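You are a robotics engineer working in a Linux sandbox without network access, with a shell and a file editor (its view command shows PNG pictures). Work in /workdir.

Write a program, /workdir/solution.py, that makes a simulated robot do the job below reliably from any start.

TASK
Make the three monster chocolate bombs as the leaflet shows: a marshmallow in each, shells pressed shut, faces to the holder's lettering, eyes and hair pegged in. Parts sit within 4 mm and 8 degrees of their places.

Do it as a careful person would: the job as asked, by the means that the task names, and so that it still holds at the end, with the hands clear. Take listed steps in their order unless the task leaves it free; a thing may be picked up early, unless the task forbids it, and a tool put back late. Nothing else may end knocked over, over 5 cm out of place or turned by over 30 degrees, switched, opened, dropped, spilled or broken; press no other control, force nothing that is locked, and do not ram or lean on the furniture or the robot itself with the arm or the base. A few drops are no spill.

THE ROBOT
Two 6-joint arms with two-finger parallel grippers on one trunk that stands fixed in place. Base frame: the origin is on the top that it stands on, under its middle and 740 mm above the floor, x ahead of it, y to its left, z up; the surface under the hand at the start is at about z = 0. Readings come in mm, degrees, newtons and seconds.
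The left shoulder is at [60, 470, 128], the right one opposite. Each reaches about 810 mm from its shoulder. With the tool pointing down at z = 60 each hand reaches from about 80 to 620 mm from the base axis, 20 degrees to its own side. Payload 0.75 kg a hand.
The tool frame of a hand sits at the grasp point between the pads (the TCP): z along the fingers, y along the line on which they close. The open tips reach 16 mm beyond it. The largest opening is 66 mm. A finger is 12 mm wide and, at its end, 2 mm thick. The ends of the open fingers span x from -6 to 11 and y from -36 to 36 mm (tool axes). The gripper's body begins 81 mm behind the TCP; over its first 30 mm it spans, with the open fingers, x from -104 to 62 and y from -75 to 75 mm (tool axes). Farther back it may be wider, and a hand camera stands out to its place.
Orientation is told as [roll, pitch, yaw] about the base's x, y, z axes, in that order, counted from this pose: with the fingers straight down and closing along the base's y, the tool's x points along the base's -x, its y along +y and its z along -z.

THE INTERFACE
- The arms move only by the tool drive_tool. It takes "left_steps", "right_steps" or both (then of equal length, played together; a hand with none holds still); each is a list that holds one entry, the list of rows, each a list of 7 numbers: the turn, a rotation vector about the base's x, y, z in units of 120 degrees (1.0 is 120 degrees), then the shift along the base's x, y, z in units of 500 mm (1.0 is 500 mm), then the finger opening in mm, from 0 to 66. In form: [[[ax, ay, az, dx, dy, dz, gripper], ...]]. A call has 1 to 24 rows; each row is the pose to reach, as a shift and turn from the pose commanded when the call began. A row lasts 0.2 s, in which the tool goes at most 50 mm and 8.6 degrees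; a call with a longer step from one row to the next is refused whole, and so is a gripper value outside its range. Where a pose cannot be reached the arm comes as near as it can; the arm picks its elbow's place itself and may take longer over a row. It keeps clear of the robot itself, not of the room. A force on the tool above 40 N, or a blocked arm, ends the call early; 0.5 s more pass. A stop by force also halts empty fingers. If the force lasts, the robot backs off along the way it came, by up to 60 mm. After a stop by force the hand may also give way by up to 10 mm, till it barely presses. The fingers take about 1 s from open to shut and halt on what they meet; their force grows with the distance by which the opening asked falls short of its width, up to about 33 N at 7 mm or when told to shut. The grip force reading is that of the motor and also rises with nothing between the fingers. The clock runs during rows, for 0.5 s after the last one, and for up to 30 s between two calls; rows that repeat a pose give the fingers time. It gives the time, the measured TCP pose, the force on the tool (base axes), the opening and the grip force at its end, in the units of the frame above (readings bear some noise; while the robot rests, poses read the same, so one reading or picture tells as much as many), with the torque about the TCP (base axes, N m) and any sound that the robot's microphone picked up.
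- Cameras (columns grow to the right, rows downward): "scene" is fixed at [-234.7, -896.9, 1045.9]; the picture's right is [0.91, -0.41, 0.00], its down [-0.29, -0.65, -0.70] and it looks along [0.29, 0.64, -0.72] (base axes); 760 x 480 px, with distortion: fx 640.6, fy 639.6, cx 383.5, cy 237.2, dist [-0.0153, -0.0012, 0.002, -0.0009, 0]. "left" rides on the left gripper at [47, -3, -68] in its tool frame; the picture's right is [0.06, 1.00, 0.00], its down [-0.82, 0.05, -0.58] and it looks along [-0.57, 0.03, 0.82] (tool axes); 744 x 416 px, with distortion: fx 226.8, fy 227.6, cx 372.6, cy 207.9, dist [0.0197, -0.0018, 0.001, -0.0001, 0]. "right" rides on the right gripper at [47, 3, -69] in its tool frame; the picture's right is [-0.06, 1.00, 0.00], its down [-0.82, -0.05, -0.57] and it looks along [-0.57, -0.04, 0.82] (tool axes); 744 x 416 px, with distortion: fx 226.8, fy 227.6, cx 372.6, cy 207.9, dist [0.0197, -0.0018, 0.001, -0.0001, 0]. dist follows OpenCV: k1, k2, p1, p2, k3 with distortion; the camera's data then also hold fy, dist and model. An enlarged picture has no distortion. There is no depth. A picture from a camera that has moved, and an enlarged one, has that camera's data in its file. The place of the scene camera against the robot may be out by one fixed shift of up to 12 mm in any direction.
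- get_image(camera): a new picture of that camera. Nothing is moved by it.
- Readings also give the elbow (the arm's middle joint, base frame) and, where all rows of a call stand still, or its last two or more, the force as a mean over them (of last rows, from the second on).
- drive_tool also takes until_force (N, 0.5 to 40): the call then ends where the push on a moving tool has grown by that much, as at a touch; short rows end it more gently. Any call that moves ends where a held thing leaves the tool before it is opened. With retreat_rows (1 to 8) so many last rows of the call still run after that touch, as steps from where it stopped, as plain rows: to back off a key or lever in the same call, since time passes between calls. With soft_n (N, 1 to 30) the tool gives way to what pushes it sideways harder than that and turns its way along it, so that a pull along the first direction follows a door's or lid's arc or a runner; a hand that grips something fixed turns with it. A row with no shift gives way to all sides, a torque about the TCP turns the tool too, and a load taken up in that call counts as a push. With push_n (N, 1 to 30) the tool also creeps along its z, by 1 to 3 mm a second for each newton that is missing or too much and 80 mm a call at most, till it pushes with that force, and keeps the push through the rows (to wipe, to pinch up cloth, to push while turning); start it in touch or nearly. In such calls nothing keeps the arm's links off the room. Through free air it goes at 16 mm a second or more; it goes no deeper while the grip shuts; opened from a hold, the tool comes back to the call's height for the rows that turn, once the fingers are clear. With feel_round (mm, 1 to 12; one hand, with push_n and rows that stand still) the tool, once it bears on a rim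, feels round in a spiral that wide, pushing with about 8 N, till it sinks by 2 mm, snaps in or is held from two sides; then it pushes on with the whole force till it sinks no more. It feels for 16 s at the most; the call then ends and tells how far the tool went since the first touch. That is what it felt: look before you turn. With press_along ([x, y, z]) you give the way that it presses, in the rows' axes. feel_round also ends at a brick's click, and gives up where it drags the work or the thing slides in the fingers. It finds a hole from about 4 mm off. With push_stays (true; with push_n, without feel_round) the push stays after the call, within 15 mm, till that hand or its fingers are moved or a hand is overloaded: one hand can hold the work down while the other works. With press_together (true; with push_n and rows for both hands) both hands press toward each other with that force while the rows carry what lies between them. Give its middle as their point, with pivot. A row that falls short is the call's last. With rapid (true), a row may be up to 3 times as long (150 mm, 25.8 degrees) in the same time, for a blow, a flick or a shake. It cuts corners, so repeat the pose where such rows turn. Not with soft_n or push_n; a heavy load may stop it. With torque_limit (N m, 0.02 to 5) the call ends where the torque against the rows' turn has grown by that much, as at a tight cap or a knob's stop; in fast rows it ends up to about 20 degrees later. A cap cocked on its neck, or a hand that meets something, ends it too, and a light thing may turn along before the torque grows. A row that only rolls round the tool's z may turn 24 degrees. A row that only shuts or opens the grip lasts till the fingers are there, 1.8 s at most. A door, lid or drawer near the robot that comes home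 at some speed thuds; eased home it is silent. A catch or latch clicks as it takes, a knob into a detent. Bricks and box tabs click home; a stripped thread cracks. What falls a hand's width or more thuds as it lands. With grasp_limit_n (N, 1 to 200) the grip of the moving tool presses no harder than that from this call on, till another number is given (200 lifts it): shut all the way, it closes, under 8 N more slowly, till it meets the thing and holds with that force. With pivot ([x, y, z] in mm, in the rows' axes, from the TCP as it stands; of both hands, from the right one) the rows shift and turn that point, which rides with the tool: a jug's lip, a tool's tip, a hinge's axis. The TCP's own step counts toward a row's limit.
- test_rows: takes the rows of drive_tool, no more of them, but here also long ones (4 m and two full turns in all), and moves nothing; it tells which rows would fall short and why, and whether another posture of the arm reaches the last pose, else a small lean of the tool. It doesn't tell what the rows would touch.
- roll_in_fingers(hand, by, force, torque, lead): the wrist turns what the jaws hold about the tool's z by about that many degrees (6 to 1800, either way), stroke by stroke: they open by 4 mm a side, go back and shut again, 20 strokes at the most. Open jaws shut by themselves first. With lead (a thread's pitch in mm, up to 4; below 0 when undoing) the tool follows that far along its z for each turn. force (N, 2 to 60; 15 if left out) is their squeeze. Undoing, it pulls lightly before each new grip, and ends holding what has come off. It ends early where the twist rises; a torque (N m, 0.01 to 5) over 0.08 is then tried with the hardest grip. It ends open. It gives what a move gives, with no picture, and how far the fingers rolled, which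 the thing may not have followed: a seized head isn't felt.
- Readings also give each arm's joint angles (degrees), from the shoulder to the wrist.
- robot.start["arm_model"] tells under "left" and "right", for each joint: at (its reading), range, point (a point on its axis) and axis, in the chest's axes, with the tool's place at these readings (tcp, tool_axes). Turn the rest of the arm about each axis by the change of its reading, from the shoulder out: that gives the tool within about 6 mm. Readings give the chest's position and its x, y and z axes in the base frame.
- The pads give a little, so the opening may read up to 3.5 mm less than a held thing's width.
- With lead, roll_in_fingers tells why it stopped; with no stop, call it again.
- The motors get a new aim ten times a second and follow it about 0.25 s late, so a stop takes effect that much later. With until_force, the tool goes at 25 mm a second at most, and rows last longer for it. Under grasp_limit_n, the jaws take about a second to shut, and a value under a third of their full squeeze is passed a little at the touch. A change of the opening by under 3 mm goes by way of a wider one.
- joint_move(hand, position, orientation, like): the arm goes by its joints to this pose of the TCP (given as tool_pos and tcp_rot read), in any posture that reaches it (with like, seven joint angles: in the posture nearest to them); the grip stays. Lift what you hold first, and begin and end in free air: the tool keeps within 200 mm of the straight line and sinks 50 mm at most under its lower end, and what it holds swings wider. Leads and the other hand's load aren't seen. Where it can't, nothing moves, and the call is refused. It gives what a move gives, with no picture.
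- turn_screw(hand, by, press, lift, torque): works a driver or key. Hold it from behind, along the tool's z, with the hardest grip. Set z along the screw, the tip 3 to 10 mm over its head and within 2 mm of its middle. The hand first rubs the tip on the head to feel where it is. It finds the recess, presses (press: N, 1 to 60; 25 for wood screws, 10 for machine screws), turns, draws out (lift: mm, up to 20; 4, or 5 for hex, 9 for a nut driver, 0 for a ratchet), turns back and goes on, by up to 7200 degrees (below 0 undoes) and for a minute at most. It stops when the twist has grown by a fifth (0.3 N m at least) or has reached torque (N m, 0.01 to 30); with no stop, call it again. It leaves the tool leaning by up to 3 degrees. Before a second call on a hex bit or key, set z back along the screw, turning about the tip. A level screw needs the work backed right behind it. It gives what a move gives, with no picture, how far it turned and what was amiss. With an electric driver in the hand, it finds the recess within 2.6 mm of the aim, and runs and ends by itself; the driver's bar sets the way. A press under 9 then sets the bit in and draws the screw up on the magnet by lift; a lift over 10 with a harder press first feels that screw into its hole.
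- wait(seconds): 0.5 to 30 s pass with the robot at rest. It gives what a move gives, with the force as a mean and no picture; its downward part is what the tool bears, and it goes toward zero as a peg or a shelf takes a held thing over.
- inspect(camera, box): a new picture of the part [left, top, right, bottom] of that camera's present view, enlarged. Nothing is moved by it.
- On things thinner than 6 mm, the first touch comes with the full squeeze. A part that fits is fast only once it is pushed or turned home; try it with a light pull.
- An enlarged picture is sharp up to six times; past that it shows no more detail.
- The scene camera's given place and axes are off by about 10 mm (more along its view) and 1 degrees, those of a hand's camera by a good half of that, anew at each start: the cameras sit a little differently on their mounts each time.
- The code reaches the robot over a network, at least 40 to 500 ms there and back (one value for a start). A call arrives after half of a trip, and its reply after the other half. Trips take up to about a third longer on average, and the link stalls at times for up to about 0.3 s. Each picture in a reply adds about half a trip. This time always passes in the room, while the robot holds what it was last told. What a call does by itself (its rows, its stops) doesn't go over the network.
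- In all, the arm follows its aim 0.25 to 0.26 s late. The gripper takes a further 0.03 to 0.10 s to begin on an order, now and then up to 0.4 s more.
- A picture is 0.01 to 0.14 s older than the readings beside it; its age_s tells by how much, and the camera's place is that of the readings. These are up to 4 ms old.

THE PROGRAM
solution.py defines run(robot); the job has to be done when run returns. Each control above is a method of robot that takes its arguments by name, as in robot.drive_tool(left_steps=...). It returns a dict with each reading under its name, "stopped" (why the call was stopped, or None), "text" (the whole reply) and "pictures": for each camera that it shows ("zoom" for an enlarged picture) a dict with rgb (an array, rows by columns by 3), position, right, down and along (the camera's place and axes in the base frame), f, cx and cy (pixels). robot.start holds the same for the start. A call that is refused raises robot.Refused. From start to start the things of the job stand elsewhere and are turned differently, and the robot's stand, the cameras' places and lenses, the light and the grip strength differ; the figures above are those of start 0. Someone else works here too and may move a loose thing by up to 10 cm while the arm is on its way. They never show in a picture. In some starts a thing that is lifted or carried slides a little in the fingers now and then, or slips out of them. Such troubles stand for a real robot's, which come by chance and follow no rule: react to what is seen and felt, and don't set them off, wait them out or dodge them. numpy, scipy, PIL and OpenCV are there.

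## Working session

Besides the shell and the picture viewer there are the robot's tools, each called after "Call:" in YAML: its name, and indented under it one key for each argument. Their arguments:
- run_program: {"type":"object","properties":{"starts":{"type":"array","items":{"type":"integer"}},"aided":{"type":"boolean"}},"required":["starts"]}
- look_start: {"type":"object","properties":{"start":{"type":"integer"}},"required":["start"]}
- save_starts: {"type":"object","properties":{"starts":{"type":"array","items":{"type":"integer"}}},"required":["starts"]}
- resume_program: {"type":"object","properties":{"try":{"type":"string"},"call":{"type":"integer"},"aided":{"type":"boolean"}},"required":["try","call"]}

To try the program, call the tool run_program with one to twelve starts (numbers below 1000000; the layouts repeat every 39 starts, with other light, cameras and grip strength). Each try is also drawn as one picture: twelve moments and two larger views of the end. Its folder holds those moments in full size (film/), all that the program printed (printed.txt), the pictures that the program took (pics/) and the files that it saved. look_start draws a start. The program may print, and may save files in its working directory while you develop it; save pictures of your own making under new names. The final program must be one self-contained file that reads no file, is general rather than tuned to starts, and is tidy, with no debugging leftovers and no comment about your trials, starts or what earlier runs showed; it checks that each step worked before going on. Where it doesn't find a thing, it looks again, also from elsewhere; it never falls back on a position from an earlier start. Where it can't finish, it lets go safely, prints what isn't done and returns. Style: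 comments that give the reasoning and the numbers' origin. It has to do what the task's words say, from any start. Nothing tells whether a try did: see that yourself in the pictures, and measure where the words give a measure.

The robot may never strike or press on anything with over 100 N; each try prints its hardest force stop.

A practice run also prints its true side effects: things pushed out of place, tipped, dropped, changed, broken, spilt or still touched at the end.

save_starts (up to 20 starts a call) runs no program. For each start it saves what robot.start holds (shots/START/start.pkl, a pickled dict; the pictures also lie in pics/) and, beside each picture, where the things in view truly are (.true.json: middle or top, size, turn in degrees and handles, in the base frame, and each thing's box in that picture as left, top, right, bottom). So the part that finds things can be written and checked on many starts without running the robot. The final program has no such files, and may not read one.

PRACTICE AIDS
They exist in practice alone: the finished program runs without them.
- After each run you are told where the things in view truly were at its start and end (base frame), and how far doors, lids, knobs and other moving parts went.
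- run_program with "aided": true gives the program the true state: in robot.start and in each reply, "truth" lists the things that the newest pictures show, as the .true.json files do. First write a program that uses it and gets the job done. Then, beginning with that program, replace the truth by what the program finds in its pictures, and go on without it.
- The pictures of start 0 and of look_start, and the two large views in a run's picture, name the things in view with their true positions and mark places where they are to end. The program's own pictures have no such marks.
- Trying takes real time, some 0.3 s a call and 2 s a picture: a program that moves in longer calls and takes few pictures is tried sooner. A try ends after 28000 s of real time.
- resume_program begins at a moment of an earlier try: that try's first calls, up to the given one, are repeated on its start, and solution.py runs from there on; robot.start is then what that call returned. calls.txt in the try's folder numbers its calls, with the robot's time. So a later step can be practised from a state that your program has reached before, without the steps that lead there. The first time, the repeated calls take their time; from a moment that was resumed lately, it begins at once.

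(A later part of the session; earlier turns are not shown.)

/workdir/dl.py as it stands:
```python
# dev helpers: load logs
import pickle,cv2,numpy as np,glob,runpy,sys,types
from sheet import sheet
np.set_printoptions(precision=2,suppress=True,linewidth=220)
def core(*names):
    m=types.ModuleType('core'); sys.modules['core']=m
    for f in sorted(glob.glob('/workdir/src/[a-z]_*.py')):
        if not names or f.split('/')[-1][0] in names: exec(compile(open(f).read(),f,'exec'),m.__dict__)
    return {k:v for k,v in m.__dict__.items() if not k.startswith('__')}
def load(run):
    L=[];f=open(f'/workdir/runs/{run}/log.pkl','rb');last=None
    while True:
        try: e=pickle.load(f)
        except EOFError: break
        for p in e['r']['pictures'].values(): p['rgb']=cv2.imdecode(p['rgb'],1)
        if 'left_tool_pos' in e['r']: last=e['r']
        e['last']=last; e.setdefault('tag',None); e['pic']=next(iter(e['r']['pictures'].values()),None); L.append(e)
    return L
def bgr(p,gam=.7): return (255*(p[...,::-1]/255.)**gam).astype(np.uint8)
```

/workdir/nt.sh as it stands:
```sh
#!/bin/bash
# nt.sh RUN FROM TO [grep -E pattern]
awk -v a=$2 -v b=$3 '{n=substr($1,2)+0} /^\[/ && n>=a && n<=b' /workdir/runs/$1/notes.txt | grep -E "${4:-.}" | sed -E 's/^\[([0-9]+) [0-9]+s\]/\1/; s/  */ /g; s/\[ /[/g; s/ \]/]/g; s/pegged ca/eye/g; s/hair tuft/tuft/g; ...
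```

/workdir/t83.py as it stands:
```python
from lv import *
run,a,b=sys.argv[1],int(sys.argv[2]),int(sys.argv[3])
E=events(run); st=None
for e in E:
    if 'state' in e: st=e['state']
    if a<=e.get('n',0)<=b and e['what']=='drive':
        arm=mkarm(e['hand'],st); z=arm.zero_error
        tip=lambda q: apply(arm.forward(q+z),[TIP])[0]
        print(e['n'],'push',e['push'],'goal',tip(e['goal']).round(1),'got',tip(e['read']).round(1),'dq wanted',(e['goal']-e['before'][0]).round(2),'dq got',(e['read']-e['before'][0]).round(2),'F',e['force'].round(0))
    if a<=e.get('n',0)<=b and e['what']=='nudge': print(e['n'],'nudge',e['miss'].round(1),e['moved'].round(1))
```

```bash
cd /workdir && for r in runs/03[0-4]_* runs/029_*; do grep -h -A3 -E "bear 6" $r/notes.txt | grep -E "bear 6.*gap 5" | sed "s#^#$(basename $r) #"; done | sed -E 's/  */ /g' | awk '{print}' | cut -c1-140 | head -130
```

```text
031_start20 [263 488s] bear 6.0 miss [-0.4 2.4 -3.6] gap 54.0 0>2.5/5 0>3.5/6 3>3.4/9 0>0.2/3 
031_start20 [292 532s] bear 6.0 miss [-1. 1.1 -3.8] gap 53.4 0>2.1/1 0>2.9/3 3>3.8/7 0>-0.0/5 
031_start20 [326 587s] bear 6.0 miss [ 0.9 1.1 -2.4] gap 53.2 0>1.1/3 0>3.2/3 3>2.4/6 0>-0.0/4 
031_start23 [253 554s] bear 6.0 miss [ 0.2 -0. -3.7] gap 53.6 0>3.1/7 0>-0.0/7 
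031_start23 [320 697s] bear 6.0 miss [ 0.6 1.6 -2.9] gap 54.1 0>2.8/6 0>-0.1/3 
031_start23 [349 758s] bear 6.0 miss [-0.2 2. -4.9] gap 52.4 0>2.2/1 0>3.2/6 0>0.0/3 
031_start27 [335 705s] bear 6.0 miss [-0.9 2.1 -2.3] gap 53.7 0>0.9/2 0>2.8/5 3>2.4/7 0>-0.1/5 
031_start28 [288 623s] bear 6.0 miss [-0.3 0.5 -3.5] gap 52.5 0>1.1/4 0>3.4/9 0>0.1/6 
031_start28 [318 688s] bear 6.0 miss [ 1. 0.3 -6.3] gap 52.9 0>3.4/2 3>3.4/3 6>3.5/8 0>0.4/2 
031_start28 [353 766s] bear 6.0 miss [-0.4 1.2 -1.1] gap 54.2 0>1.8/4 3>1.4/6 6>1.0/7 0>0.1/5 
031_start29 [266 543s] bear 6.0 miss [-0.7 -0.5 -2.2] gap 53.6 0>-0.3/3 0>3.0/5 3>2.3/6 0>-0.0/4 
031_start29 [296 601s] bear 6.0 miss [-0. 0.1 2.3] gap 53.9 0>2.2/1 0>1.6/3 0>2.4/1 3>1.4/2 6>-1.3/6 6>-1.0/6 SNAP
031_start29 [325 668s] bear 6.0 miss [0.2 0.9 1.6] gap 53.8 0>2.2/3 0>1.5/3 0>1.3/3 3>-0.4/4 3>-0.3/4 6>-0.9/8 0>0.0/4 SNAP
031_start32 [363 689s] bear 6.0 miss [-0.6 0.4 -4.3] gap 52.4 0>2.7/8 0>0.1/5 
031_start32 [398 762s] bear 6.0 miss [ 0. -1.3 1.3] gap 53.7 0>0.7/2 0>3.0/4 3>0.9/6 3>-0.0/4 6>-1.3/7 0>-0.0/3 
031_start32 [430 829s] bear 6.0 miss [-1.2 0.8 -4.3] gap 52.3 0>1.3/2 0>3.8/4 3>3.8/6 0>0.1/5 
031_start33 [254 470s] bear 6.0 miss [-0.9 -0.5 -3.6] gap 52.0 0>2.7/6 3>3.7/11 0>-0.1/3 
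031_start33 [284 528s] bear 6.0 miss [ 0.2 -0.3 -2.4] gap 53.4 0>0.1/1 0>2.3/4 3>2.3/6 6>2.2/8 0>0.2/3 
031_start33 [319 594s] bear 6.0 miss [ 0.3 0.9 -2.9] gap 52.5 0>2.8/7 0>0.1/3 
031_start58 [263 508s] bear 6.0 miss [-0.5 -0.6 -2.8] gap 52.3 0>2.4/7 0>-0.3/4 
031_start58 [292 564s] bear 6.0 miss [-0.5 -0.6 -2.3] gap 52.8 0>1.4/0 0>3.2/1 3>2.1/6 3>2.2/5 6>2.2/6 0>0.1/1 
031_start58 [324 630s] bear 6.0 miss [ 0.5 1.1 -0.1] gap 53.4 0>3.0/3 3>3.3/6 6>0.4/7 0>-0.4/4 
032_start24 [268 550s] bear 6.0 miss [ 1.1 0.8 -3.1] gap 53.6 0>2.0/1 0>3.1/3 3>2.9/8 0>0.2/2 
032_start24 [297 608s] bear 6.0 miss [ 0.5 -0.2 -2.2] gap 52.6 0>-0.6/3 0>2.0/7 0>0.2/5 
032_start24 [331 674s] bear 6.0 miss [-0.3 0.9 -4.1] gap 52.9 0>-0.4/-0 3>-0.9/-0 6>-2.6/1 6>4.1/6 9>3.8/5 12>3.7/8 0>0.4/2 
032_start27 [248 446s] bear 6.0 miss [ 0.1 -0.8 -2.5] gap 53.8 0>-0.0/3 0>2.5/6 0>0.0/6 
032_start27 [279 498s] bear 6.0 miss [ 0.4 -0.2 -4.4] gap 53.7 0>2.0/3 0>3.9/4 3>3.8/5 6>3.9/8 0>0.1/2 
032_start27 [308 553s] bear 6.0 miss [-1.3 -0.7 -3.1] gap 52.3 0>2.3/2 0>3.2/2 3>2.9/8 0>0.1/5 
032_start28 [282 561s] bear 6.0 miss [-0.1 -0. -2.2] gap 54.0 0>2.3/1 0>3.4/2 3>2.1/7 0>0.1/4 
032_start28 [313 618s] bear 6.0 miss [-0.9 0.5 -2.2] gap 53.1 0>2.1/6 0>2.1/7 0>0.1/5 
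032_start28 [348 694s] bear 6.0 miss [-1.3 -0.8 -4.3] gap 53.6 0>2.5/4 3>3.6/10 0>-0.0/4 
032_start30 [263 447s] bear 6.0 miss [-0.5 0.9 -3.2] gap 52.5 0>2.3/4 0>3.2/6 3>3.0/9 0>0.2/3 
032_start30 [298 502s] bear 6.0 miss [-1. -2.2 -1.6] gap 53.2 0>4.0/-0 3>1.6/-1 3>3.1/1 6>1.3/4 6>1.2/4 9>1.1/4 12>0.8/8 0>0.8/-0 
032_start30 [326 546s] bear 6.0 miss [ 0.2 -0.4 1.1] gap 54.0 0>3.1/2 3>-0.0/2 3>-1.0/4 SNAP
032_start34 [287 500s] bear 6.0 miss [ 0.3 0.6 -4.5] gap 52.0 0>1.9/1 0>2.9/2 3>3.8/6 0>0.1/3 
032_start34 [318 548s] bear 6.0 miss [-0.9 0.3 -2.3] gap 53.4 0>0.3/2 0>2.5/4 3>2.2/8 0>0.1/5 
032_start34 [347 597s] bear 6.0 miss [ 1.4 1.3 -5.2] gap 52.1 0>0.2/1 0>4.0/3 3>4.0/5 6>4.0/6 0>0.2/1 
032_start35 [252 443s] bear 6.0 miss [-0.3 0.5 -4.8] gap 51.9 0>2.6/2 3>2.0/8 0>0.1/4 
032_start35 [283 494s] bear 6.0 miss [ 1.4 -0.6 0. ] gap 52.3 0>0.6/2 0>0.3/2 0>0.3/2 3>-0.2/7 0>0.1/5 
032_start35 [313 542s] bear 6.0 miss [ 1.4 1. -1.9] gap 51.9 0>2.6/5 3>2.1/3 6>2.0/10 0>-0.1/6 
032_start37 [254 476s] bear 6.0 miss [ 0.2 -1.1 -3. ] gap 53.0 0>1.2/2 0>2.9/6 0>-0.1/2 
032_start37 [288 532s] bear 6.0 miss [-0.5 0.8 -3. ] gap 53.7 0>2.2/1 0>2.8/2 3>3.0/8 0>0.0/3 
032_start37 [318 584s] bear 6.0 miss [-0.9 -1.5 -3.1] gap 53.7 0>1.6/2 0>2.0/2 0>3.4/6 3>2.9/13 0>0.2/9 
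032_start41 [259 452s] bear 6.0 miss [ 1.4 -0.3 -3.4] gap 52.7 0>4.0/1 3>2.9/2 6>2.9/7 0>0.5/1 
032_start41 [286 498s] bear 6.0 miss [ 0.5 1.1 -2.5] gap 53.3 0>0.2/3 0>2.5/8 0>0.0/5 
032_start41 [316 551s] bear 6.0 miss [ 0. 1.9 -3.9] gap 53.7 0>0.8/3 0>3.3/3 3>3.9/8 0>-0.0/3 
033_start60 [248 486s] bear 6.0 miss [-0.7 2.1 -2.8] gap 54.2 0>1.2/2 0>3.0/4 3>2.7/8 0>0.1/4 
033_start60 [282 552s] bear 6.0 miss [ 0.1 0.5 -3.4] gap 53.6 0>1.7/4 0>3.5/2 3>3.4/5 6>3.3/8 0>0.1/3 
033_start60 [313 621s] bear 6.0 miss [-0.7 0.6 -1.9] gap 54.1 0>2.0/4 0>2.3/5 3>1.7/8 0>0.2/2 
033_start62 [287 495s] bear 6.0 miss [-1.2 0.8 -2.2] gap 53.3 0>0.3/2 0>2.4/4 3>2.3/6 6>2.1/11 0>0.1/4 
033_start62 [398 658s] bear 6.0 miss [0.9 0.4 2.3] gap 53.9 0>-0.3/2 0>-0.9/1 3>-1.2/2 SNAP
033_start62 [420 692s] bear 6.0 miss [ 0.1 1.4 -4.6] gap 52.2 0>3.0/7 0>0.1/4 
033_start63 [268 512s] bear 6.0 miss [ 0.3 0.7 -2.5] gap 53.7 0>2.2/2 0>3.0/3 3>2.4/8 0>0.1/3 
033_start63 [305 583s] bear 6.0 miss [-0.4 0. -2. ] gap 52.3 0>0.5/1 0>2.2/4 3>2.2/4 6>2.2/6 9>1.8/8 0>0.2/3 
033_start63 [339 644s] bear 6.0 miss [ 0.1 0.2 -3.8] gap 52.8 0>-0.0/1 0>2.9/4 3>3.3/6 0>0.4/0 
033_start66 [270 487s] bear 6.0 miss [ 0.5 0.6 -4.1] gap 53.1 0>1.2/2 0>3.2/5 3>3.9/10 0>0.2/5 
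033_start66 [311 555s] bear 6.0 miss [ 0.5 -0. -2.6] gap 52.8 0>1.8/8 0>0.2/2 
033_start66 [342 611s] bear 6.0 miss [ 0.3 -2. -0.7] gap 53.7 0>2.2/2 0>3.6/3 3>2.7/6 0>-2.1/1 
033_start69 [288 529s] bear 6.0 miss [ 0.6 0.2 -3.3] gap 52.8 0>1.4/6 0>3.5/7 0>-0.2/3 
033_start69 [319 585s] bear 6.0 miss [ 0.5 -0.9 -1.6] gap 54.0 0>0.8/2 0>2.6/2 3>1.5/5 6>1.4/5 9>1.2/12 0>0.4/2 
033_start69 [348 639s] bear 6.0 miss [0.1 0.6 0.8] gap 53.7 0>1.7/-0 0>0.2/0 3>-0.8/5 SNAP
033_start73 [271 474s] bear 6.0 miss [-0.5 1.3 -4.9] gap 53.0 0>1.0/2 0>3.7/9 0>0.1/6 
033_start73 [304 523s] bear 6.0 miss [ 1.1 -1.1 2. ] gap 53.7 0>-0.1/3 0>-0.3/3 3>-1.6/5 SNAP
033_start73 [331 571s] bear 6.0 miss [-0.3 0.7 -6.6] gap 53.1 0>4.0/2 3>3.9/4 6>3.9/6 9>4.0/8 0>0.2/4 
033_start73 [341 588s] bear 6.0 miss [ 0.7 -2.4 -4.8] gap 53.1 0>3.4/2 3>0.5/2 6>-0.3/7 0>0.2/3 
033_start74 [273 588s] bear 6.0 miss [-0.7 1.4 -4.5] gap 52.8 0>1.2/2 0>3.3/8 0>0.1/6 
033_start74 [308 662s] bear 6.0 miss [0.1 0.1 2.2] gap 53.9 0>-1.3/3 0>-0.2/2 3>-0.3/3 6>-0.7/6 SNAP
033_start74 [328 709s] bear 6.0 miss [-1.7 0.8 -2.4] gap 53.6 0>0.7/1 0>2.7/3 3>2.7/8 0>-0.3/5 
033_start76 [281 496s] bear 6.0 miss [ 0.8 -0.3 -2.1] gap 52.7 0>2.2/5 0>2.2/4 3>1.9/6 0>0.1/6 
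033_start76 [310 544s] bear 6.0 miss [ 0.4 -0.5 -1. ] gap 53.9 0>1.2/2 0>1.7/3 3>1.0/9 0>0.0/2 
033_start76 [343 600s] bear 6.0 miss [-1.3 -1.5 -2.3] gap 54.1 0>2.0/4 0>2.4/4 3>2.2/10 0>0.1/4 
034_start78 [285 514s] bear 6.0 miss [ 0.4 0.4 -3.4] gap 52.3 0>2.2/1 0>1.2/4 0>3.3/6 3>3.3/6 6>3.3/9 0>0.1/3 
034_start78 [321 573s] bear 6.0 miss [-0.4 0.3 -0.7] gap 53.5 0>3.9/1 3>2.1/1 3>2.5/2 6>1.2/3 9>1.1/6 12>0.5/10 0>0.2/3 
034_start78 [350 627s] bear 6.0 miss [-0.8 0.1 -3.8] gap 52.3 0>1.1/8 0>-0.0/8 
034_start79 [302 534s] bear 6.0 miss [-0.5 0.2 -4.1] gap 54.4 0>3.7/9 0>0.1/5 
034_start79 [338 599s] bear 6.0 miss [-0.4 1.1 0.7] gap 52.0 0>2.0/1 0>3.7/1 3>-0.5/1 3>-0.4/2 6>-0.4/8 0>0.1/5 
034_start79 [370 648s] bear 6.0 miss [-2.2 3.1 -4.4] gap 53.6 0>4.1/1 3>3.0/9 0>0.2/4 
034_start80 [323 580s] bear 6.0 miss [-0.9 1.2 -3.9] gap 52.4 0>2.2/3 0>3.6/6 0>0.3/3 
034_start80 [359 644s] bear 6.0 miss [ 0.1 1.8 -1.7] gap 53.0 0>1.8/4 3>1.6/7 0>0.1/5 
034_start80 [409 732s] bear 6.0 miss [ 0.2 0.5 -5.3] gap 52.5 0>2.3/2 0>3.5/2 3>3.6/6 6>3.9/7 0>0.0/2 
034_start81 [283 476s] bear 6.0 miss [-0.6 1.1 -4.2] gap 52.2 0>1.0/3 0>3.2/7 0>0.1/4 
034_start81 [313 522s] bear 6.0 miss [-0.5 0.9 -3.4] gap 52.8 0>-0.3/3 0>3.3/9 0>0.1/7 
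034_start81 [348 585s] bear 6.0 miss [ 0. -0.5 -2. ] gap 53.4 0>3.3/1 3>1.2/1 3>2.6/2 6>2.1/6 6>2.0/6 0>0.0/3 
034_start84 [280 531s] bear 6.0 miss [-0.7 0.8 -3.7] gap 52.4 0>3.6/5 3>3.7/9 0>-0.0/3 
034_start84 [318 600s] bear 6.0 miss [ 0.2 -0.4 -0.1] gap 53.7 0>0.2/3 0>1.1/4 3>0.6/4 6>0.1/7 0>-0.0/4 
034_start84 [353 672s] bear 6.0 miss [-1.8 1.5 -3.5] gap 53.2 0>3.1/5 3>3.3/11 0>0.2/4 
034_start85 [257 524s] bear 6.0 miss [-0.4 0.6 -2.7] gap 54.1 0>0.4/2 0>2.6/11 0>0.1/7 
034_start85 [286 581s] bear 6.0 miss [-0.3 0.3 -2.1] gap 52.5 0>0.2/1 0>2.2/6 0>2.1/7 0>0.0/5 
034_start85 [318 640s] bear 6.0 miss [-1.1 -0.8 -1.6] gap 53.9 0>1.2/3 0>1.9/4 3>1.6/6 6>1.5/10 0>0.1/4 
034_start88 [250 433s] bear 6.0 miss [-0.4 2.1 -2.8] gap 52.6 0>1.4/5 0>2.8/9 0>-0.1/5 
034_start88 [318 557s] bear 6.0 miss [ 0.5 1.2 -2.9] gap 52.5 0>2.3/2 0>2.8/4 3>2.7/7 0>0.2/3 
034_start88 [347 614s] bear 6.0 miss [-0.4 0.5 -3.9] gap 52.5 0>1.6/9 0>0.1/7 
034_start90 [263 436s] bear 6.0 miss [ 0.2 0.6 -3.8] gap 53.7 0>2.6/1 3>3.1/4 6>3.7/7 0>0.1/2 
034_start90 [297 485s] bear 6.0 miss [ 0.7 -0.8 -2.3] gap 53.0 0>1.9/-0 0>2.4/3 0>2.6/4 3>2.5/6 0>-0.2/-0 
034_start90 [329 536s] bear 6.0 miss [ 1. 1.1 -2.3] gap 53.5 0>2.9/3 3>2.4/4 6>2.1/8 0>0.2/3 
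034_start91 [272 445s] bear 6.0 miss [ 0.4 -0.1 1.8] gap 54.3 0>1.3/4 0>2.5/6 3>0.9/5 3>0.1/4 6>-1.8/5 SNAP
034_start91 [291 476s] bear 6.0 miss [-0.4 1.4 -1.7] gap 52.7 0>-0.4/0 0>1.9/3 0>1.8/6 0>-0.0/4 
034_start91 [324 526s] bear 6.0 miss [ 1.5 0.6 -2.2] gap 52.6 0>3.8/2 3>3.6/3 6>-1.0/3 9>2.2/11 0>-0.0/6 
034_start92 [298 497s] bear 6.0 miss [-0.3 0.5 -3.2] gap 52.2 0>1.2/3 0>3.2/8 0>0.0/5 
034_start92 [334 552s] bear 6.0 miss [-0.1 0.4 -2.3] gap 52.8 0>0.5/0 0>1.9/2 0>1.9/1 3>2.0/2 6>1.9/2 9>1.7/4 12>1.6/5 15>0.8/14 0>1.5/-0 
034_start92 [370 610s] bear 6.0 miss [-0.4 1.2 -5. ] gap 53.8 0>4.8/0 3>1.3/0 3>2.5/2 6>3.7/5 9>3.9/9 0>0.5/0 
029_start11 [260 448s] bear 6.0 miss [ 0.5 1.9 -3.4] gap 53.4 0>3.6/2 3>2.8/6 6>3.1/8 0>0.3/3 
029_start11 [294 505s] bear 6.0 miss [ 0.7 0.1 -1.6] gap 53.0 0>-0.2/1 0>1.8/4 0>1.7/4 3>1.5/9 0>0.1/3 
029_start11 [327 558s] bear 6.0 miss [-1.4 2.4 -4.2] gap 53.8 0>2.7/4 3>3.9/7 0>0.0/3 
029_start15 [274 514s] bear 6.0 miss [-1.3 -0. -3.6] gap 53.9 0>2.9/8 0>-0.0/5 
029_start15 [308 570s] bear 6.0 miss [ 0.1 -0.9 -3.4] gap 53.9 0>1.8/4 0>3.3/5 3>3.3/7 0>0.1/2 
029_start15 [337 620s] bear 6.0 miss [-0. 1.3 -3.6] gap 53.0 0>0.6/2 0>3.3/4 3>3.5/7 0>0.1/5 
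029_start17 [253 430s] bear 6.0 miss [ 0.3 0.8 -4.5] gap 52.1 0>1.1/3 0>3.9/9 0>0.1/5 
029_start17 [285 478s] bear 6.0 miss [-0.1 -0.4 -2.8] gap 53.5 0>-0.3/2 0>3.0/6 3>2.7/9 0>0.1/6 
029_start17 [319 534s] bear 6.0 miss [ 0.7 0.6 -3.8] gap 52.4 0>3.8/5 3>3.5/9 0>0.3/5 
029_start19 [269 503s] bear 6.0 miss [-0.7 0.3 -4.1] gap 53.7 0>2.9/8 0>0.0/6 
029_start19 [299 557s] bear 6.0 miss [ 0.5 -0.1 -1.4] gap 54.0 0>2.9/2 3>1.4/5 3>1.3/7 0>0.1/3 
029_start19 [424 829s] bear 6.0 miss [ 0.7 -1.7 1.2] gap 53.8 0>1.9/2 0>2.2/5 3>2.1/5 6>-1.2/4 SNAP
029_start20 [258 454s] bear 6.0 miss [ 0.4 0.1 -4.5] gap 53.9 0>2.8/7 0>0.0/6 
029_start20 [291 503s] bear 6.0 miss [-0.7 -0.6 -3. ] gap 53.0 0>3.4/6 3>3.0/5 6>2.9/8 0>0.1/4 
029_start22 [262 521s] bear 6.0 miss [-0.1 0.5 -4.3] gap 52.1 0>1.5/2 0>3.8/5 3>3.9/11 0>0.1/4 
029_start22 [292 577s] bear 6.0 miss [-0. -1. -3.4] gap 53.3 0>2.0/1 0>3.3/1 3>3.3/2 6>3.2/4 9>3.0/10 0>0.4/-0 
029_start22 [327 647s] bear 6.0 miss [-1.7 -0.7 -1. ] gap 53.8 0>1.0/6 0>-0.0/5 
029_start25 [324 544s] bear 6.0 miss [ 0.7 0.9 -2.5] gap 52.8 0>-0.2/2 0>3.0/4 3>2.5/8 0>-0.0/5 
029_start25 [355 593s] bear 6.0 miss [ 0.1 -0.4 -2.9] gap 53.5 0>0.3/-2 3>-0.6/0 6>-2.2/2 6>3.5/5 9>3.6/11 0>-0.8/2 
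029_start25 [387 643s] bear 6.0 miss [-0.2 0.4 -0.1] gap 54.4 0>2.9/3 3>1.4/7 0>-1.3/2 
029_start26 [260 570s] bear 6.0 miss [-0.5 1.5 -3.7] gap 52.1 0>3.5/7 0>0.0/6 
029_start26 [290 633s] bear 6.0 miss [-0.9 -0.5 -2.6] gap 51.9 0>1.6/3 0>3.0/5 3>2.6/7 0>0.0/5 
029_start26 [329 715s] bear 6.0 miss [-0.2 -1.2 -4.2] gap 53.5 0>1.4/1 0>4.0/3 3>3.8/7 0>0.1/4 grep: runs/030_start20/notes.txt: No such file or directory
```

```bash
cd /workdir && W=230 ./nt.sh 034_start91 523 746 | grep -v -E "^[0-9]+ truth *$" | cut -c1-210
```

```text
523 truth mm[296 -56 45] t0 y-14; eye[289 -48 78] t0 y21; eye[296 -66 78] t0 y-78; pB[297 -56 38] t0 y81;
523 covered eye True
523 PLAN tuft [273 -414 11] tilt 180 cost 13.1 right lean 45 via [165.9 -99.9 19.3] tilt 90.0@45 yaw 45 6.4s
525 truth tuft[273 -416 12] t180 y-94;
525 follow tuft 0.67 ok moved [0.9 -1 -3.4 0.1 0.4 0] [273.9 -414.5 18.8] tilt 179.6@161 yaw 176
528 descend 3 miss [0.4 -0.2 0.6] rot 0.5 F [2 0 4]
529 grip 13.8
533 truth tuft[175 -95 46] t90 y-46;
533 hold tuft 0.79 ok gap 13.8 moved [-0.2 -0.2 -0.9 -0.3 0.4 -0.4] [168.8 -99.3 45] tilt 90.6@44 yaw -71
537 descend 4 miss [0.7 -0.6 0.8] rot 0.8 F [-0 -1 2]
541 truth tuft[171 -95 20] t90 y-44;
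541 follow tuft 0.67 ok moved [-2.1 -1.9 -0.4 0.1 -0.2 3.2] [163.9 -101.9 18.9] tilt 89.8@48 yaw 36
541 PLAN tuft [171 -93 19] tilt 90 cost 6.5 left lean 37 to goal [250.6 109.1 68.8] tilt 0.9@-42 yaw -159 4.0s
544 truth tuft[171 -95 20] t90 y-44;
544 follow tuft 0.66 ok moved [-1.5 -2 -0.9 0.1 -0.1 -0.7] [162.3 -103.9 18.1] tilt 89.8@48 yaw 33
550 descend 6 miss [-0.1 1.1 0.7] rot 0.8 F [3 -6 4]
551 grip 13.5
555 truth gB[240 103 38] t0 y-151; tuft[311 126 119] t1 y114; mm[239 104 45] t0 y94; eye[233 110 78] t0 y-46; eye[240 93 78] t0 y-157; gF[240 103 60] t0 y-68;
555 hold tuft 0.74 ok gap 13.4 moved [0.8 0.3 -0.4 -0.9 -0.1 -0.3] [308.2 127 107.6] tilt 1.2@57 yaw -163
555 base gF 0.7 ok moved [-0.6 -1.3 -1.3 0.7 0.6 0.1] [237.4 103.4 48.7] tilt 0.9@-52 yaw -159
560 descend 5 miss [0.6 -0.2 0.6] rot 0.6 F [0 -1 1]
567 bear 6 miss [0.5 0.4 0.4] gap 13.4 0>0.2/2 0>-0.4/2 0>-0.6/3 0>0.0/4 3>0.2/5 6>0.2/9 0>0.2/4 
571 truth gB[239 103 38] t0 y-152; tuft[252 107 81] t0 y120; mm[239 104 45] t0 y93; eye[232 110 78] t0 y-48; eye[239 93 78] t0 y-159; gF[239 103 60] t0 y-70;
571 covered tuft True
571 PLAN tuft [124 -175 12] tilt 0 cost 1 right lean 0 to goal [279.1 29.2 68.5] tilt 0.5@57 yaw -158 1.9s
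575 truth tuft[125 -175 12] t0 y-84;
575 follow tuft 0.65 ok moved [0.4 0.5 -0.8 0.1 -0.1 -0] [124.2 -174.8 -0.3] tilt 0.2@-121 yaw 26
578 descend 3 miss [0.5 -0.3 -0.5] rot 0.1 F [0 1 1]
579 STOPPED stopped in row 2 (right hand): the force on the tool passed its limit at 40 N (the readings are from after the stop); the commanded pose is now the measured one
579 TROUBLE stopped in row 2 (right hand): the force on the tool passed its limit at 40 N (the readings are from after the stop); the commanded pose is now the measured one
580 PLAN tuft [124 -175 11] tilt 0 cost 1 right lean 0 to goal [279.1 29.2 68.5] tilt 0.5@57 yaw -158 1.8s
583 truth tuft[120 -190 8] t90 y-15;
583 follow tuft 0.26 BAD moved [-1.4 -4.6 -0.3 0.1 -0 0] [122.7 -179.4 -0.6] tilt 0.1@-104 yaw 26
583 TROUBLE the tuft is no longer where it was
586 truth tuft[120 -190 8] t90 y-15;
586 id dark [124 -175 9] 1 tuft/96:0.31 tuft/57:0.30 tuft/0:0.30
588 truth tuft[120 -190 8] t90 y-15;
588 id dark [124 -175 9] 2 tuft/56:0.26 tuft/91:0.22 tuft/180:0.21
594 spots dark[118 -192]0.98 dark[276 -360]0.86 dark[202 -283]0.53 dark[255 -100]0.48 dark[243 -65]0.46 white[20 130]0.61 white[347 -254]0.36 white[68 16]0.35 white[468 -201]0.33 white[48 121]0.32 white[224 -29
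596 truth tuft[120 -190 8] t90 y-15;
596 id dark [119 -193 9] 1 tuft/89:0.77 tuft/66:0.74 tuft/0:0.32
598 truth tuft[120 -190 8] t90 y-15;
598 id dark [119 -193 9] 2 tuft/90:0.68 tuft/54:0.42 tuft/180:0.30
598 -> tuft [119.1 -190.1 7.4] tilt 90.0@-105 yaw 165
598 spots dark[276 -360]0.86 dark[202 -283]0.53 dark[255 -100]0.48 dark[243 -65]0.46 white[20 130]0.59 white[347 -254]0.36 white[68 16]0.35 white[468 -201]0.33 white[48 121]0.32 white[224 -294]0.30 white[24 -95
598 PLAN tuft [270 -338 24] tilt 0 cost 1 right lean 0 to goal [279.1 29.2 68.5] tilt 0.5@57 yaw -158 1.7s
601 truth tuft[277 -356 20] t90 y-154;
601 follow tuft 0 BAD moved [1.7 -4.4 0.6 0.1 -0 -0] [271.2 -342.3 13.4] tilt 0.1@-97 yaw 4
601 TROUBLE the tuft is no longer where it was
604 truth tuft[277 -356 20] t90 y-154;
604 id dark [270 -338 22] 1 tuft/0:0.39 tuft/50:0.37 tuft/180:0.37
606 truth tuft[277 -356 20] t90 y-154;
606 id dark [270 -338 22] 2 tuft/84:0.27 tuft/0:0.23 tuft/45:0.22
612 spots dark[278 -358]0.98 dark[276 -114]0.55 dark[266 -304]0.51 dark[232 -304]0.50 dark[316 -304]0.47 dark[335 -92]0.46 dark[306 -103]0.45 white[23 -101]0.87 white[184 -212]0.52 white[20 -311]0.50 white[33 -
614 truth tuft[277 -356 20] t90 y-154;
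614 id dark [278 -359 21] 1 tuft/88:0.72 tuft/50:0.64 tuft/0:0.43
616 truth tuft[277 -356 20] t90 y-154;
616 id dark [278 -359 21] 2 tuft/89:0.73 tuft/49:0.46
616 -> tuft [277.8 -355.4 19.9] tilt 88.5@-63 yaw -6
616 spots dark[276 -114]0.55 dark[266 -304]0.52 dark[232 -304]0.50 dark[300 -304]0.47 dark[335 -92]0.46 dark[306 -103]0.45 dark[329 -303]0.43 white[23 -101]0.87 white[184 -212]0.51 white[20 -311]0.50 white[33 -
616 PLAN tuft [278 -355 20] tilt 89 cost 7.8 right lean 1 via [185.2 -91.9 19.3] tilt 90.0@180 yaw 180 6.4s
618 truth tuft[277 -356 20] t90 y-154;
618 follow tuft 0.78 ok moved [-0.3 0.3 -0.5 0.2 0.1 -0.3] [272.3 -345 19.3] tilt 90.2@-63 yaw 33
621 descend 3 miss [-0.3 -0.3 0.1] rot 0.1 F [1 -0 2]
622 grip 13.4
626 truth tuft[193 -91 45] t89 y89;
626 hold tuft 0.79 ok gap 13.4 moved [-1.4 0.3 -0.6 0 -1.4 0] [203.4 -90.2 44] tilt 91.5@-180 yaw -68
629 descend 3 miss [-0.5 0.3 -0.5] rot 1.4 F [1 0 1]
633 truth tuft[174 -92 19] t90 y88;
633 follow tuft 0.71 ok moved [-0.4 -0.1 -1.7 -0 -0.1 -2.6] [184.8 -92 17.6] tilt 90.1@177 yaw -10
633 PLAN tuft [174 -92 18] tilt 90 cost 8 right lean 0 via [181.3 41.1 19.3] tilt 90.0@-135 yaw -135 6.7s
635 truth tuft[174 -92 19] t90 y88;
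635 follow tuft 0.7 ok moved [1.1 -0.4 -2 0 -0.2 0.8] [185.9 -92.4 15.6] tilt 90.2@178 yaw -3
639 descend 4 miss [0.6 0.3 1] rot 0.6 F [-2 -0 0]
640 grip 13.3
643 truth tuft[185 50 54] t91 y136;
643 hold tuft 0.68 ok gap 13.3 moved [0.4 0.6 0.7 1 -0.9 -0.2] [192.7 59.4 51.5] tilt 92.5@-135 yaw 47
647 descend 4 miss [-0.8 0.4 -0.1] rot 1.3 F [0 -3 2]
651 truth tuft[175 31 20] t90 y137;
651 follow tuft 0.68 ok moved [-0.3 -0.2 -1.9 0.3 -0.3 1.5] [181 40.9 17.5] tilt 90.4@-133 yaw 48
651 PLAN tuft [173 33 17] tilt 90 cost 8 left lean 0 via [413.9 351.2 19.3] tilt 90.0@45 yaw 45 3.9s
654 truth tuft[175 31 20] t90 y137;
654 follow tuft 0.76 ok moved [-0.5 -1 0 0.1 -0.1 -0.8] [180.5 39.9 17.5] tilt 90.1@-134 yaw 49
657 descend 3 miss [0.6 0.7 -0.2] rot 1 F [-0 -2 2]
658 grip 13.4
662 truth tuft[412 343 47] t89 y-46;
662 hold tuft 0.7 ok gap 13.4 moved [-0.1 -0.6 0.6 -1 1 -0.5] [400.5 335.6 47.1] tilt 90.2@44 yaw -113
668 descend 6 miss [-1.5 0.5 0.5] rot 0.5 F [-1 0 7] 0>-0.0/7
672 truth tuft[428 358 19] t90 y-44;
672 follow tuft 0.75 ok moved [2.7 0.4 0.1 -0.1 0.1 0.2] [416.6 351.6 19.4] tilt 90.1@45 yaw -131
672 PLAN tuft [425 360 19] tilt 90 cost 3.5 left lean 38 to goal [279.1 29.2 68.5] tilt 0.5@57 yaw -158 0.9s
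674 truth tuft[428 358 19] t90 y-44;
674 follow tuft 0.71 ok moved [0.5 0.1 0.2 0.2 -0.2 1.5] [417.1 351.7 19.6] tilt 89.7@47 yaw 47
677 descend 3 miss [-0.3 -0.1 -0.6] rot 0.2 F [1 -1 2]
678 grip 13.4
682 truth oB[268 21 38] t0 y43; mm[267 22 45] t0 y158;
682 hold tuft 0.74 ok gap 13.4 moved [0.7 0.3 -0.3 -0.6 0.3 -0.1] [341.9 50.5 99.6] tilt 1.5@28 yaw -160
682 base oF 0.45 BAD moved [0.9 -1.8 -1.2 1.8 2.3 8.3] [267.7 22.4 49.5] tilt 2.9@-35 yaw -150
682 TROUBLE the place for the tuft is not as it was
682 DO put_back
683 grip 13.4
689 descend 3 miss [0.1 -0 0] rot 0.7 F [-1 -0 3]
691 DO settle_doubt
691 DO recheck
693 truth eye[260 28 78] t0 y-112; oB[268 21 38] t0 y43; mm[267 22 45] t0 y158; eye[268 12 78] t0 y24;
693 base oF 0.79 ok moved [-1.3 -2.5 -2 0.1 1.3 5.2] [265.5 21.7 48.8] tilt 1.3@-1 yaw -153
693 covered eye True
693 covered eye True
693 covered tuft False
693 upright tuft False
695 truth tuft[428 359 19] t90 y-43;
695 id dark [425 360 21] 1 tuft/85:0.50 tuft/54:0.48 tuft/0:0.39
697 truth tuft[428 359 19] t90 y-43;
697 id dark [425 360 21] 2 tuft/87:0.35 tuft/49:0.31 tuft/180:0.24
699 truth tuft[428 359 19] t90 y-43;
699 id dark [425 360 21] 3 tuft/88:0.69 tuft/52:0.34
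699 -> tuft [424.9 360.5 20.3] tilt 88.4@48 yaw -36
699 PLAN tuft [425 360 20] tilt 88 cost 5.8 left lean 51 to goal [277.7 27.7 68.9] tilt 1.3@-1 yaw -153 0.9s
701 truth tuft[428 359 19] t90 y-43;
701 follow tuft 0.79 ok moved [-0.3 0.3 0.2 0 -0 -1.5] [417.1 352.3 20.5] tilt 90.0@47 yaw -43
704 descend 3 miss [-1 0.3 -0.2] rot 0.7 F [-3 -0 4]
705 grip 13.7
709 truth eye[260 28 78] t0 y-112; oB[268 21 38] t0 y43; mm[267 22 45] t0 y158; eye[268 12 78] t0 y24; tuft[285 27 117] t1 y74;
709 hold tuft 0.79 ok gap 13.7 moved [0.3 0 -0.2 0.5 -0.7 0.2] [283.7 28 106.3] tilt 0.6@178 yaw -173
709 base oF 0.53 ok moved [1 0.4 -2.1 0.1 2.1 0.5] [266.5 22.1 48.6] tilt 2.1@-2 yaw -152
712 descend 3 miss [-0.1 -0.6 -0] rot 0.6 F [0 -2 1]
718 bear 6 miss [-1.5 -0.3 -1.4] gap 13.7 0>0.2/2 0>-0.5/2 0>1.6/0 3>1.4/3 6>1.2/6 0>0.2/2 
722 truth eye[260 28 78] t0 y-112; oB[268 21 38] t0 y44; mm[267 22 45] t0 y158; eye[269 11 78] t0 y22; tuft[280 28 81] t0 y74;
722 covered tuft True
722 TROUBLE the tuft cannot be taken as it seems to lie
725 truth tuft[120 -190 8] t90 y-15;
725 id dark [119 -190 9] 1 tuft/88:0.50 tuft/53:0.49 tuft/0:0.38
728 truth tuft[120 -190 8] t90 y-15;
728 id dark [119 -190 9] 2 tuft/91:0.62 tuft/55:0.36 tuft/180:0.22
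728 -> tuft [119.4 -190.2 7.5] tilt 90.6@-106 yaw 84
728 TROUBLE the tuft cannot be taken as it seems to lie
731 truth tuft[120 -190 8] t90 y-15;
731 id dark [119 -190 9] 1 tuft/93:0.59 tuft/53:0.42 tuft/0:0.31
733 truth tuft[120 -190 8] t90 y-15;
733 id dark [119 -190 9] 2 tuft/90:0.71 tuft/56:0.38 tuft/180:0.29
733 -> tuft [119.3 -190 7.4] tilt 89.8@-105 yaw -24
733 TROUBLE the tuft cannot be taken as it seems to lie
736 truth tuft[120 -190 8] t90 y-15;
736 id dark [119 -190 9] 1 tuft/88:0.79 tuft/51:0.45 tuft/0:0.35
736 -> tuft [119.8 -189.9 7.6] tilt 88.3@-103 yaw -24
736 TROUBLE the tuft cannot be taken as it seems to lie
739 truth tuft[120 -190 8] t90 y-15;
739 id dark [120 -190 9] 1 tuft/64:0.76 tuft/89:0.76 tuft/180:0.33
741 truth tuft[120 -190 8] t90 y-15;
741 id dark [120 -190 9] 2 tuft/90:0.72 tuft/53:0.39 tuft/180:0.33
741 -> tuft [119.4 -190.1 7.4] tilt 90.0@-106 yaw -16
741 TROUBLE the tuft cannot be taken as it seems to lie
744 truth tuft[120 -190 8] t90 y-15;
744 id dark [119 -190 9] 1 tuft/93:0.60 tuft/53:0.41 tuft/0:0.32
746 truth tuft[120 -190 8] t90 y-15;
746 id dark [119 -190 9] 2 tuft/90:0.72 tuft/51:0.27 tuft/180:0.25
746 -> tuft [119.4 -189.9 7.2] tilt 90.4@-106 yaw 135
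746 TROUBLE the tuft cannot be taken as it seems to lie
746 CRASH elf.recover()
746 VERDICT off (171.0, 'marsh') tilt 0 yaws [0, 8, 40] unseen 0 troubles 10
746 END 1211s real, 129s cpu ['290000']
```

```bash
cd /workdir && W=200 ./nt.sh 034_start91 0 190 "\->|calibrated"; python3 lv.py 034_start91 575 583 601 682 709 693; python3 t83.py 034_start91 571 581; ls shots | head -50 | tr '\n' ' '
```

```text
79 calibrated [array([-0.22, 0.12, -0.32, -0.14, 1.89, 1.34]), array([0.69, -0.22, -0.3 , -1.28, 0.24, -2.03])] [266.3 23.6 24] tilt 0.0@0 yaw -70 [298.5 8.6 12] tilt 0.0@0 yaw 0 [272.5 -238.6 25] til
81 -> pF [228.3 215.7 28.3] tilt 2.2@-85 yaw 166
85 -> pB [102 176.2 10.8] tilt 0.4@-166 yaw -138
87 -> oF [202.4 342.4 29.6] tilt 1.1@163 yaw -65
89 -> gB [377.4 305.2 24.1] tilt 0.5@59 yaw 1
93 -> gF [475.2 334.3 24.8] tilt 22.3@-1 yaw -1
95 -> oB [407.4 156.9 24.7] tilt 0.3@33 yaw 165
97 -> mm [433.1 27.8 22.1] tilt 0.1@117 yaw -5
101 -> eye [429.8 -55.7 21.3] tilt 0.3@-71 yaw 30
103 -> mm [354.3 -167.9 21.8] tilt 0.4@-166 yaw 2
105 -> eye [117.5 -26.4 8.8] tilt 0.3@-172 yaw 0
110 -> tuft [123.7 -175.2 11.7] tilt 0.1@-161 yaw 26
112 -> eye [154.3 -254.4 20.6] tilt 0.2@112 yaw 3
116 -> eye [188 -333.4 20.9] tilt 0.5@153 yaw 3
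120 -> tuft [269.5 -337.9 24] tilt 0.3@97 yaw 4
122 -> mm [317 -337.3 22] tilt 0.1@170 yaw 1
124 -> eye [512.8 -284.2 9] tilt 179.9@-56 yaw -177
126 -> tuft [273.1 -413.6 10.9] tilt 179.9@40 yaw 176
128 -> eye [256.5 -328.7 20.5] tilt 179.9@-54 yaw 179
572 push None goal [286.5 469.2 202.8] got [287.1 466.4 203.9] dq wanted [-40.57 -51.02  26.28 -45.44  -5.13 -55.86] dq got [-39.62 -51.28  26.25 -45.73  -5.34 -55.2 ] F [ 3. -2.  2.]
574 push None goal [ 123.7 -175.2   41.1] got [ 125.5 -174.5   41.3] dq wanted [ 78.07  23.38   9.62   0.17 -32.98 -91.26] dq got [ 77.71  23.32   9.65   0.24 -33.29 -91.3 ] F [-0.  1.  2.]
576 push None goal [ 124.1 -174.8   20.9] got [ 125.  -174.9   21. ] dq wanted [ 0.27  2.58  1.64 -0.04 -3.98 -0.06] dq got [ 0.23  2.41  1.82 -0.28 -4.25  0.  ] F [-0.  1.  2.]
577 push None goal [ 124.2 -174.8   12.9] got [ 125.1 -174.5   12.8] dq wanted [ 0.    1.23  0.42  0.3  -1.4   0.  ] dq got [ 0.01  1.3   0.34  0.   -1.39  0.  ] F [ 1. -1.  1.]
578 push None goal [ 124.2 -174.8    8.4] got [ 123.7 -174.5    8.9] dq wanted [ 0.    0.55  0.4   0.29 -0.94  0.  ] dq got [ 0.08  0.5   0.33  0.34 -0.84  0.  ] F [0. 1. 1.]
580 push None goal [ 123.9 -175.5   41.1] got [ 123.3 -173.2   46.8] dq wanted [ 0.01 -4.08 -2.56  0.01  6.63 -0.02] dq got [ 0.04 -4.54 -3.32  0.27  7.61 -0.2 ] F [ 0.  0. -3.]
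0 1 10 11 12 13 14 15 16 17 18 19 2 20 21 22 23 24 25 26 27 28 29 3 30 31 32 33 34 35 36 37 38 4 5 6 7 8 9 
```

View /workdir/v/s1.png

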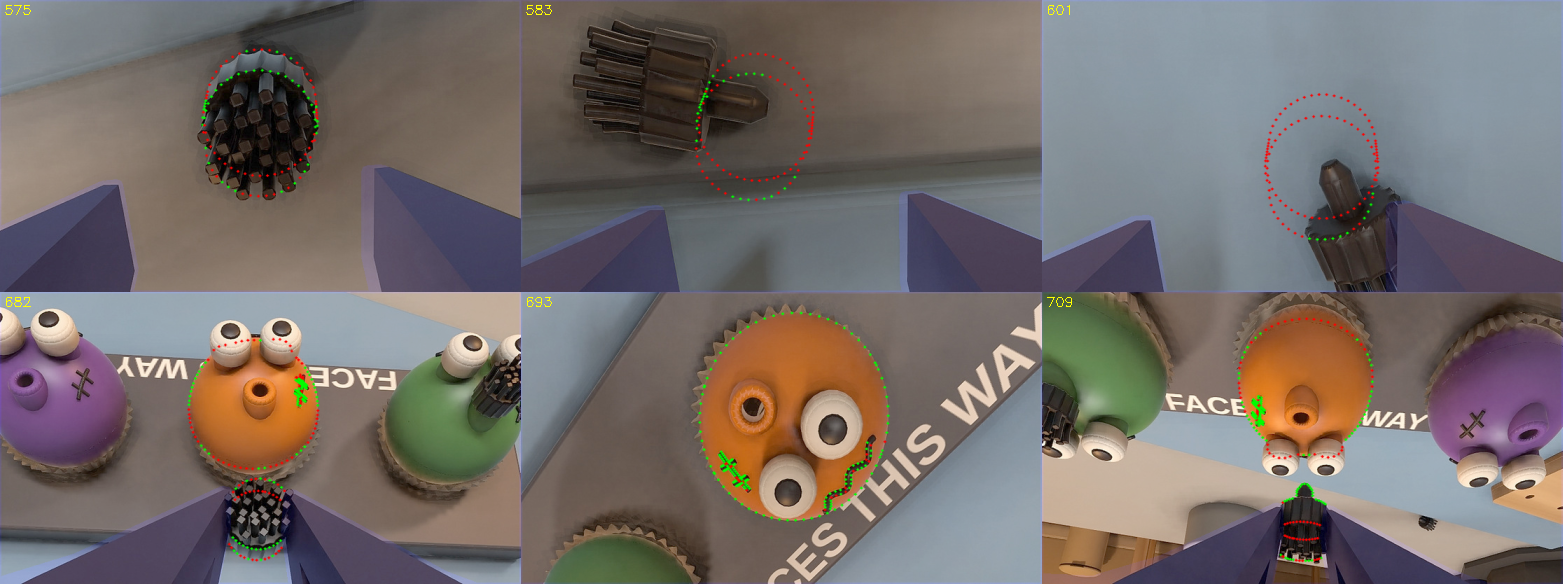

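```bash
cd /workdir && ls runs/034_start91; sed -n 575,584p runs/034_start91/calls.txt | cut -c1-400; cat runs/034_start91/printed.txt | tail -20 | cut -c1-300; grep -l "cannot be taken" runs/0[23]*/notes.txt; grep -h "force on the tool passed" runs/0[23]*/notes.txt | grep STOPPED | cut -c1-120; grep -l "force on the tool passed" runs/0[23]*/notes.txt
```

```text
calls.txt
film
film.png
log.pkl
notes.txt
pics
printed.txt
solution.py
575 989.5 s inspect
576 990.9 s drive_tool
577 992.5 s drive_tool
578 993.9 s drive_tool
579 995.0 s drive_tool
580 997.0 s drive_tool
581 1004.2 s drive_tool
582 1005.2 s drive_tool
583 1005.2 s inspect
584 1007.3 s drive_tool
CRASH nd s.troubles < 10, 'dev limit'
           ^^^^^^^^^^^^^^^^^^^^^^^^^^^^^^
AssertionError: dev limit

VERDICT off (171.0, 'marsh') tilt 0 yaws [0, 8, 40] unseen 0 troubles 10
runs/023_start13/notes.txt
runs/026_start14/notes.txt
runs/029_start20/notes.txt
runs/031_start27/notes.txt
runs/031_start28/notes.txt
runs/034_start84/notes.txt
runs/034_start91/notes.txt
[579 995s] STOPPED stopped in row 2 (right hand): the force on the tool passed its limit at 40 N (the readings are from 
runs/034_start91/notes.txt
```

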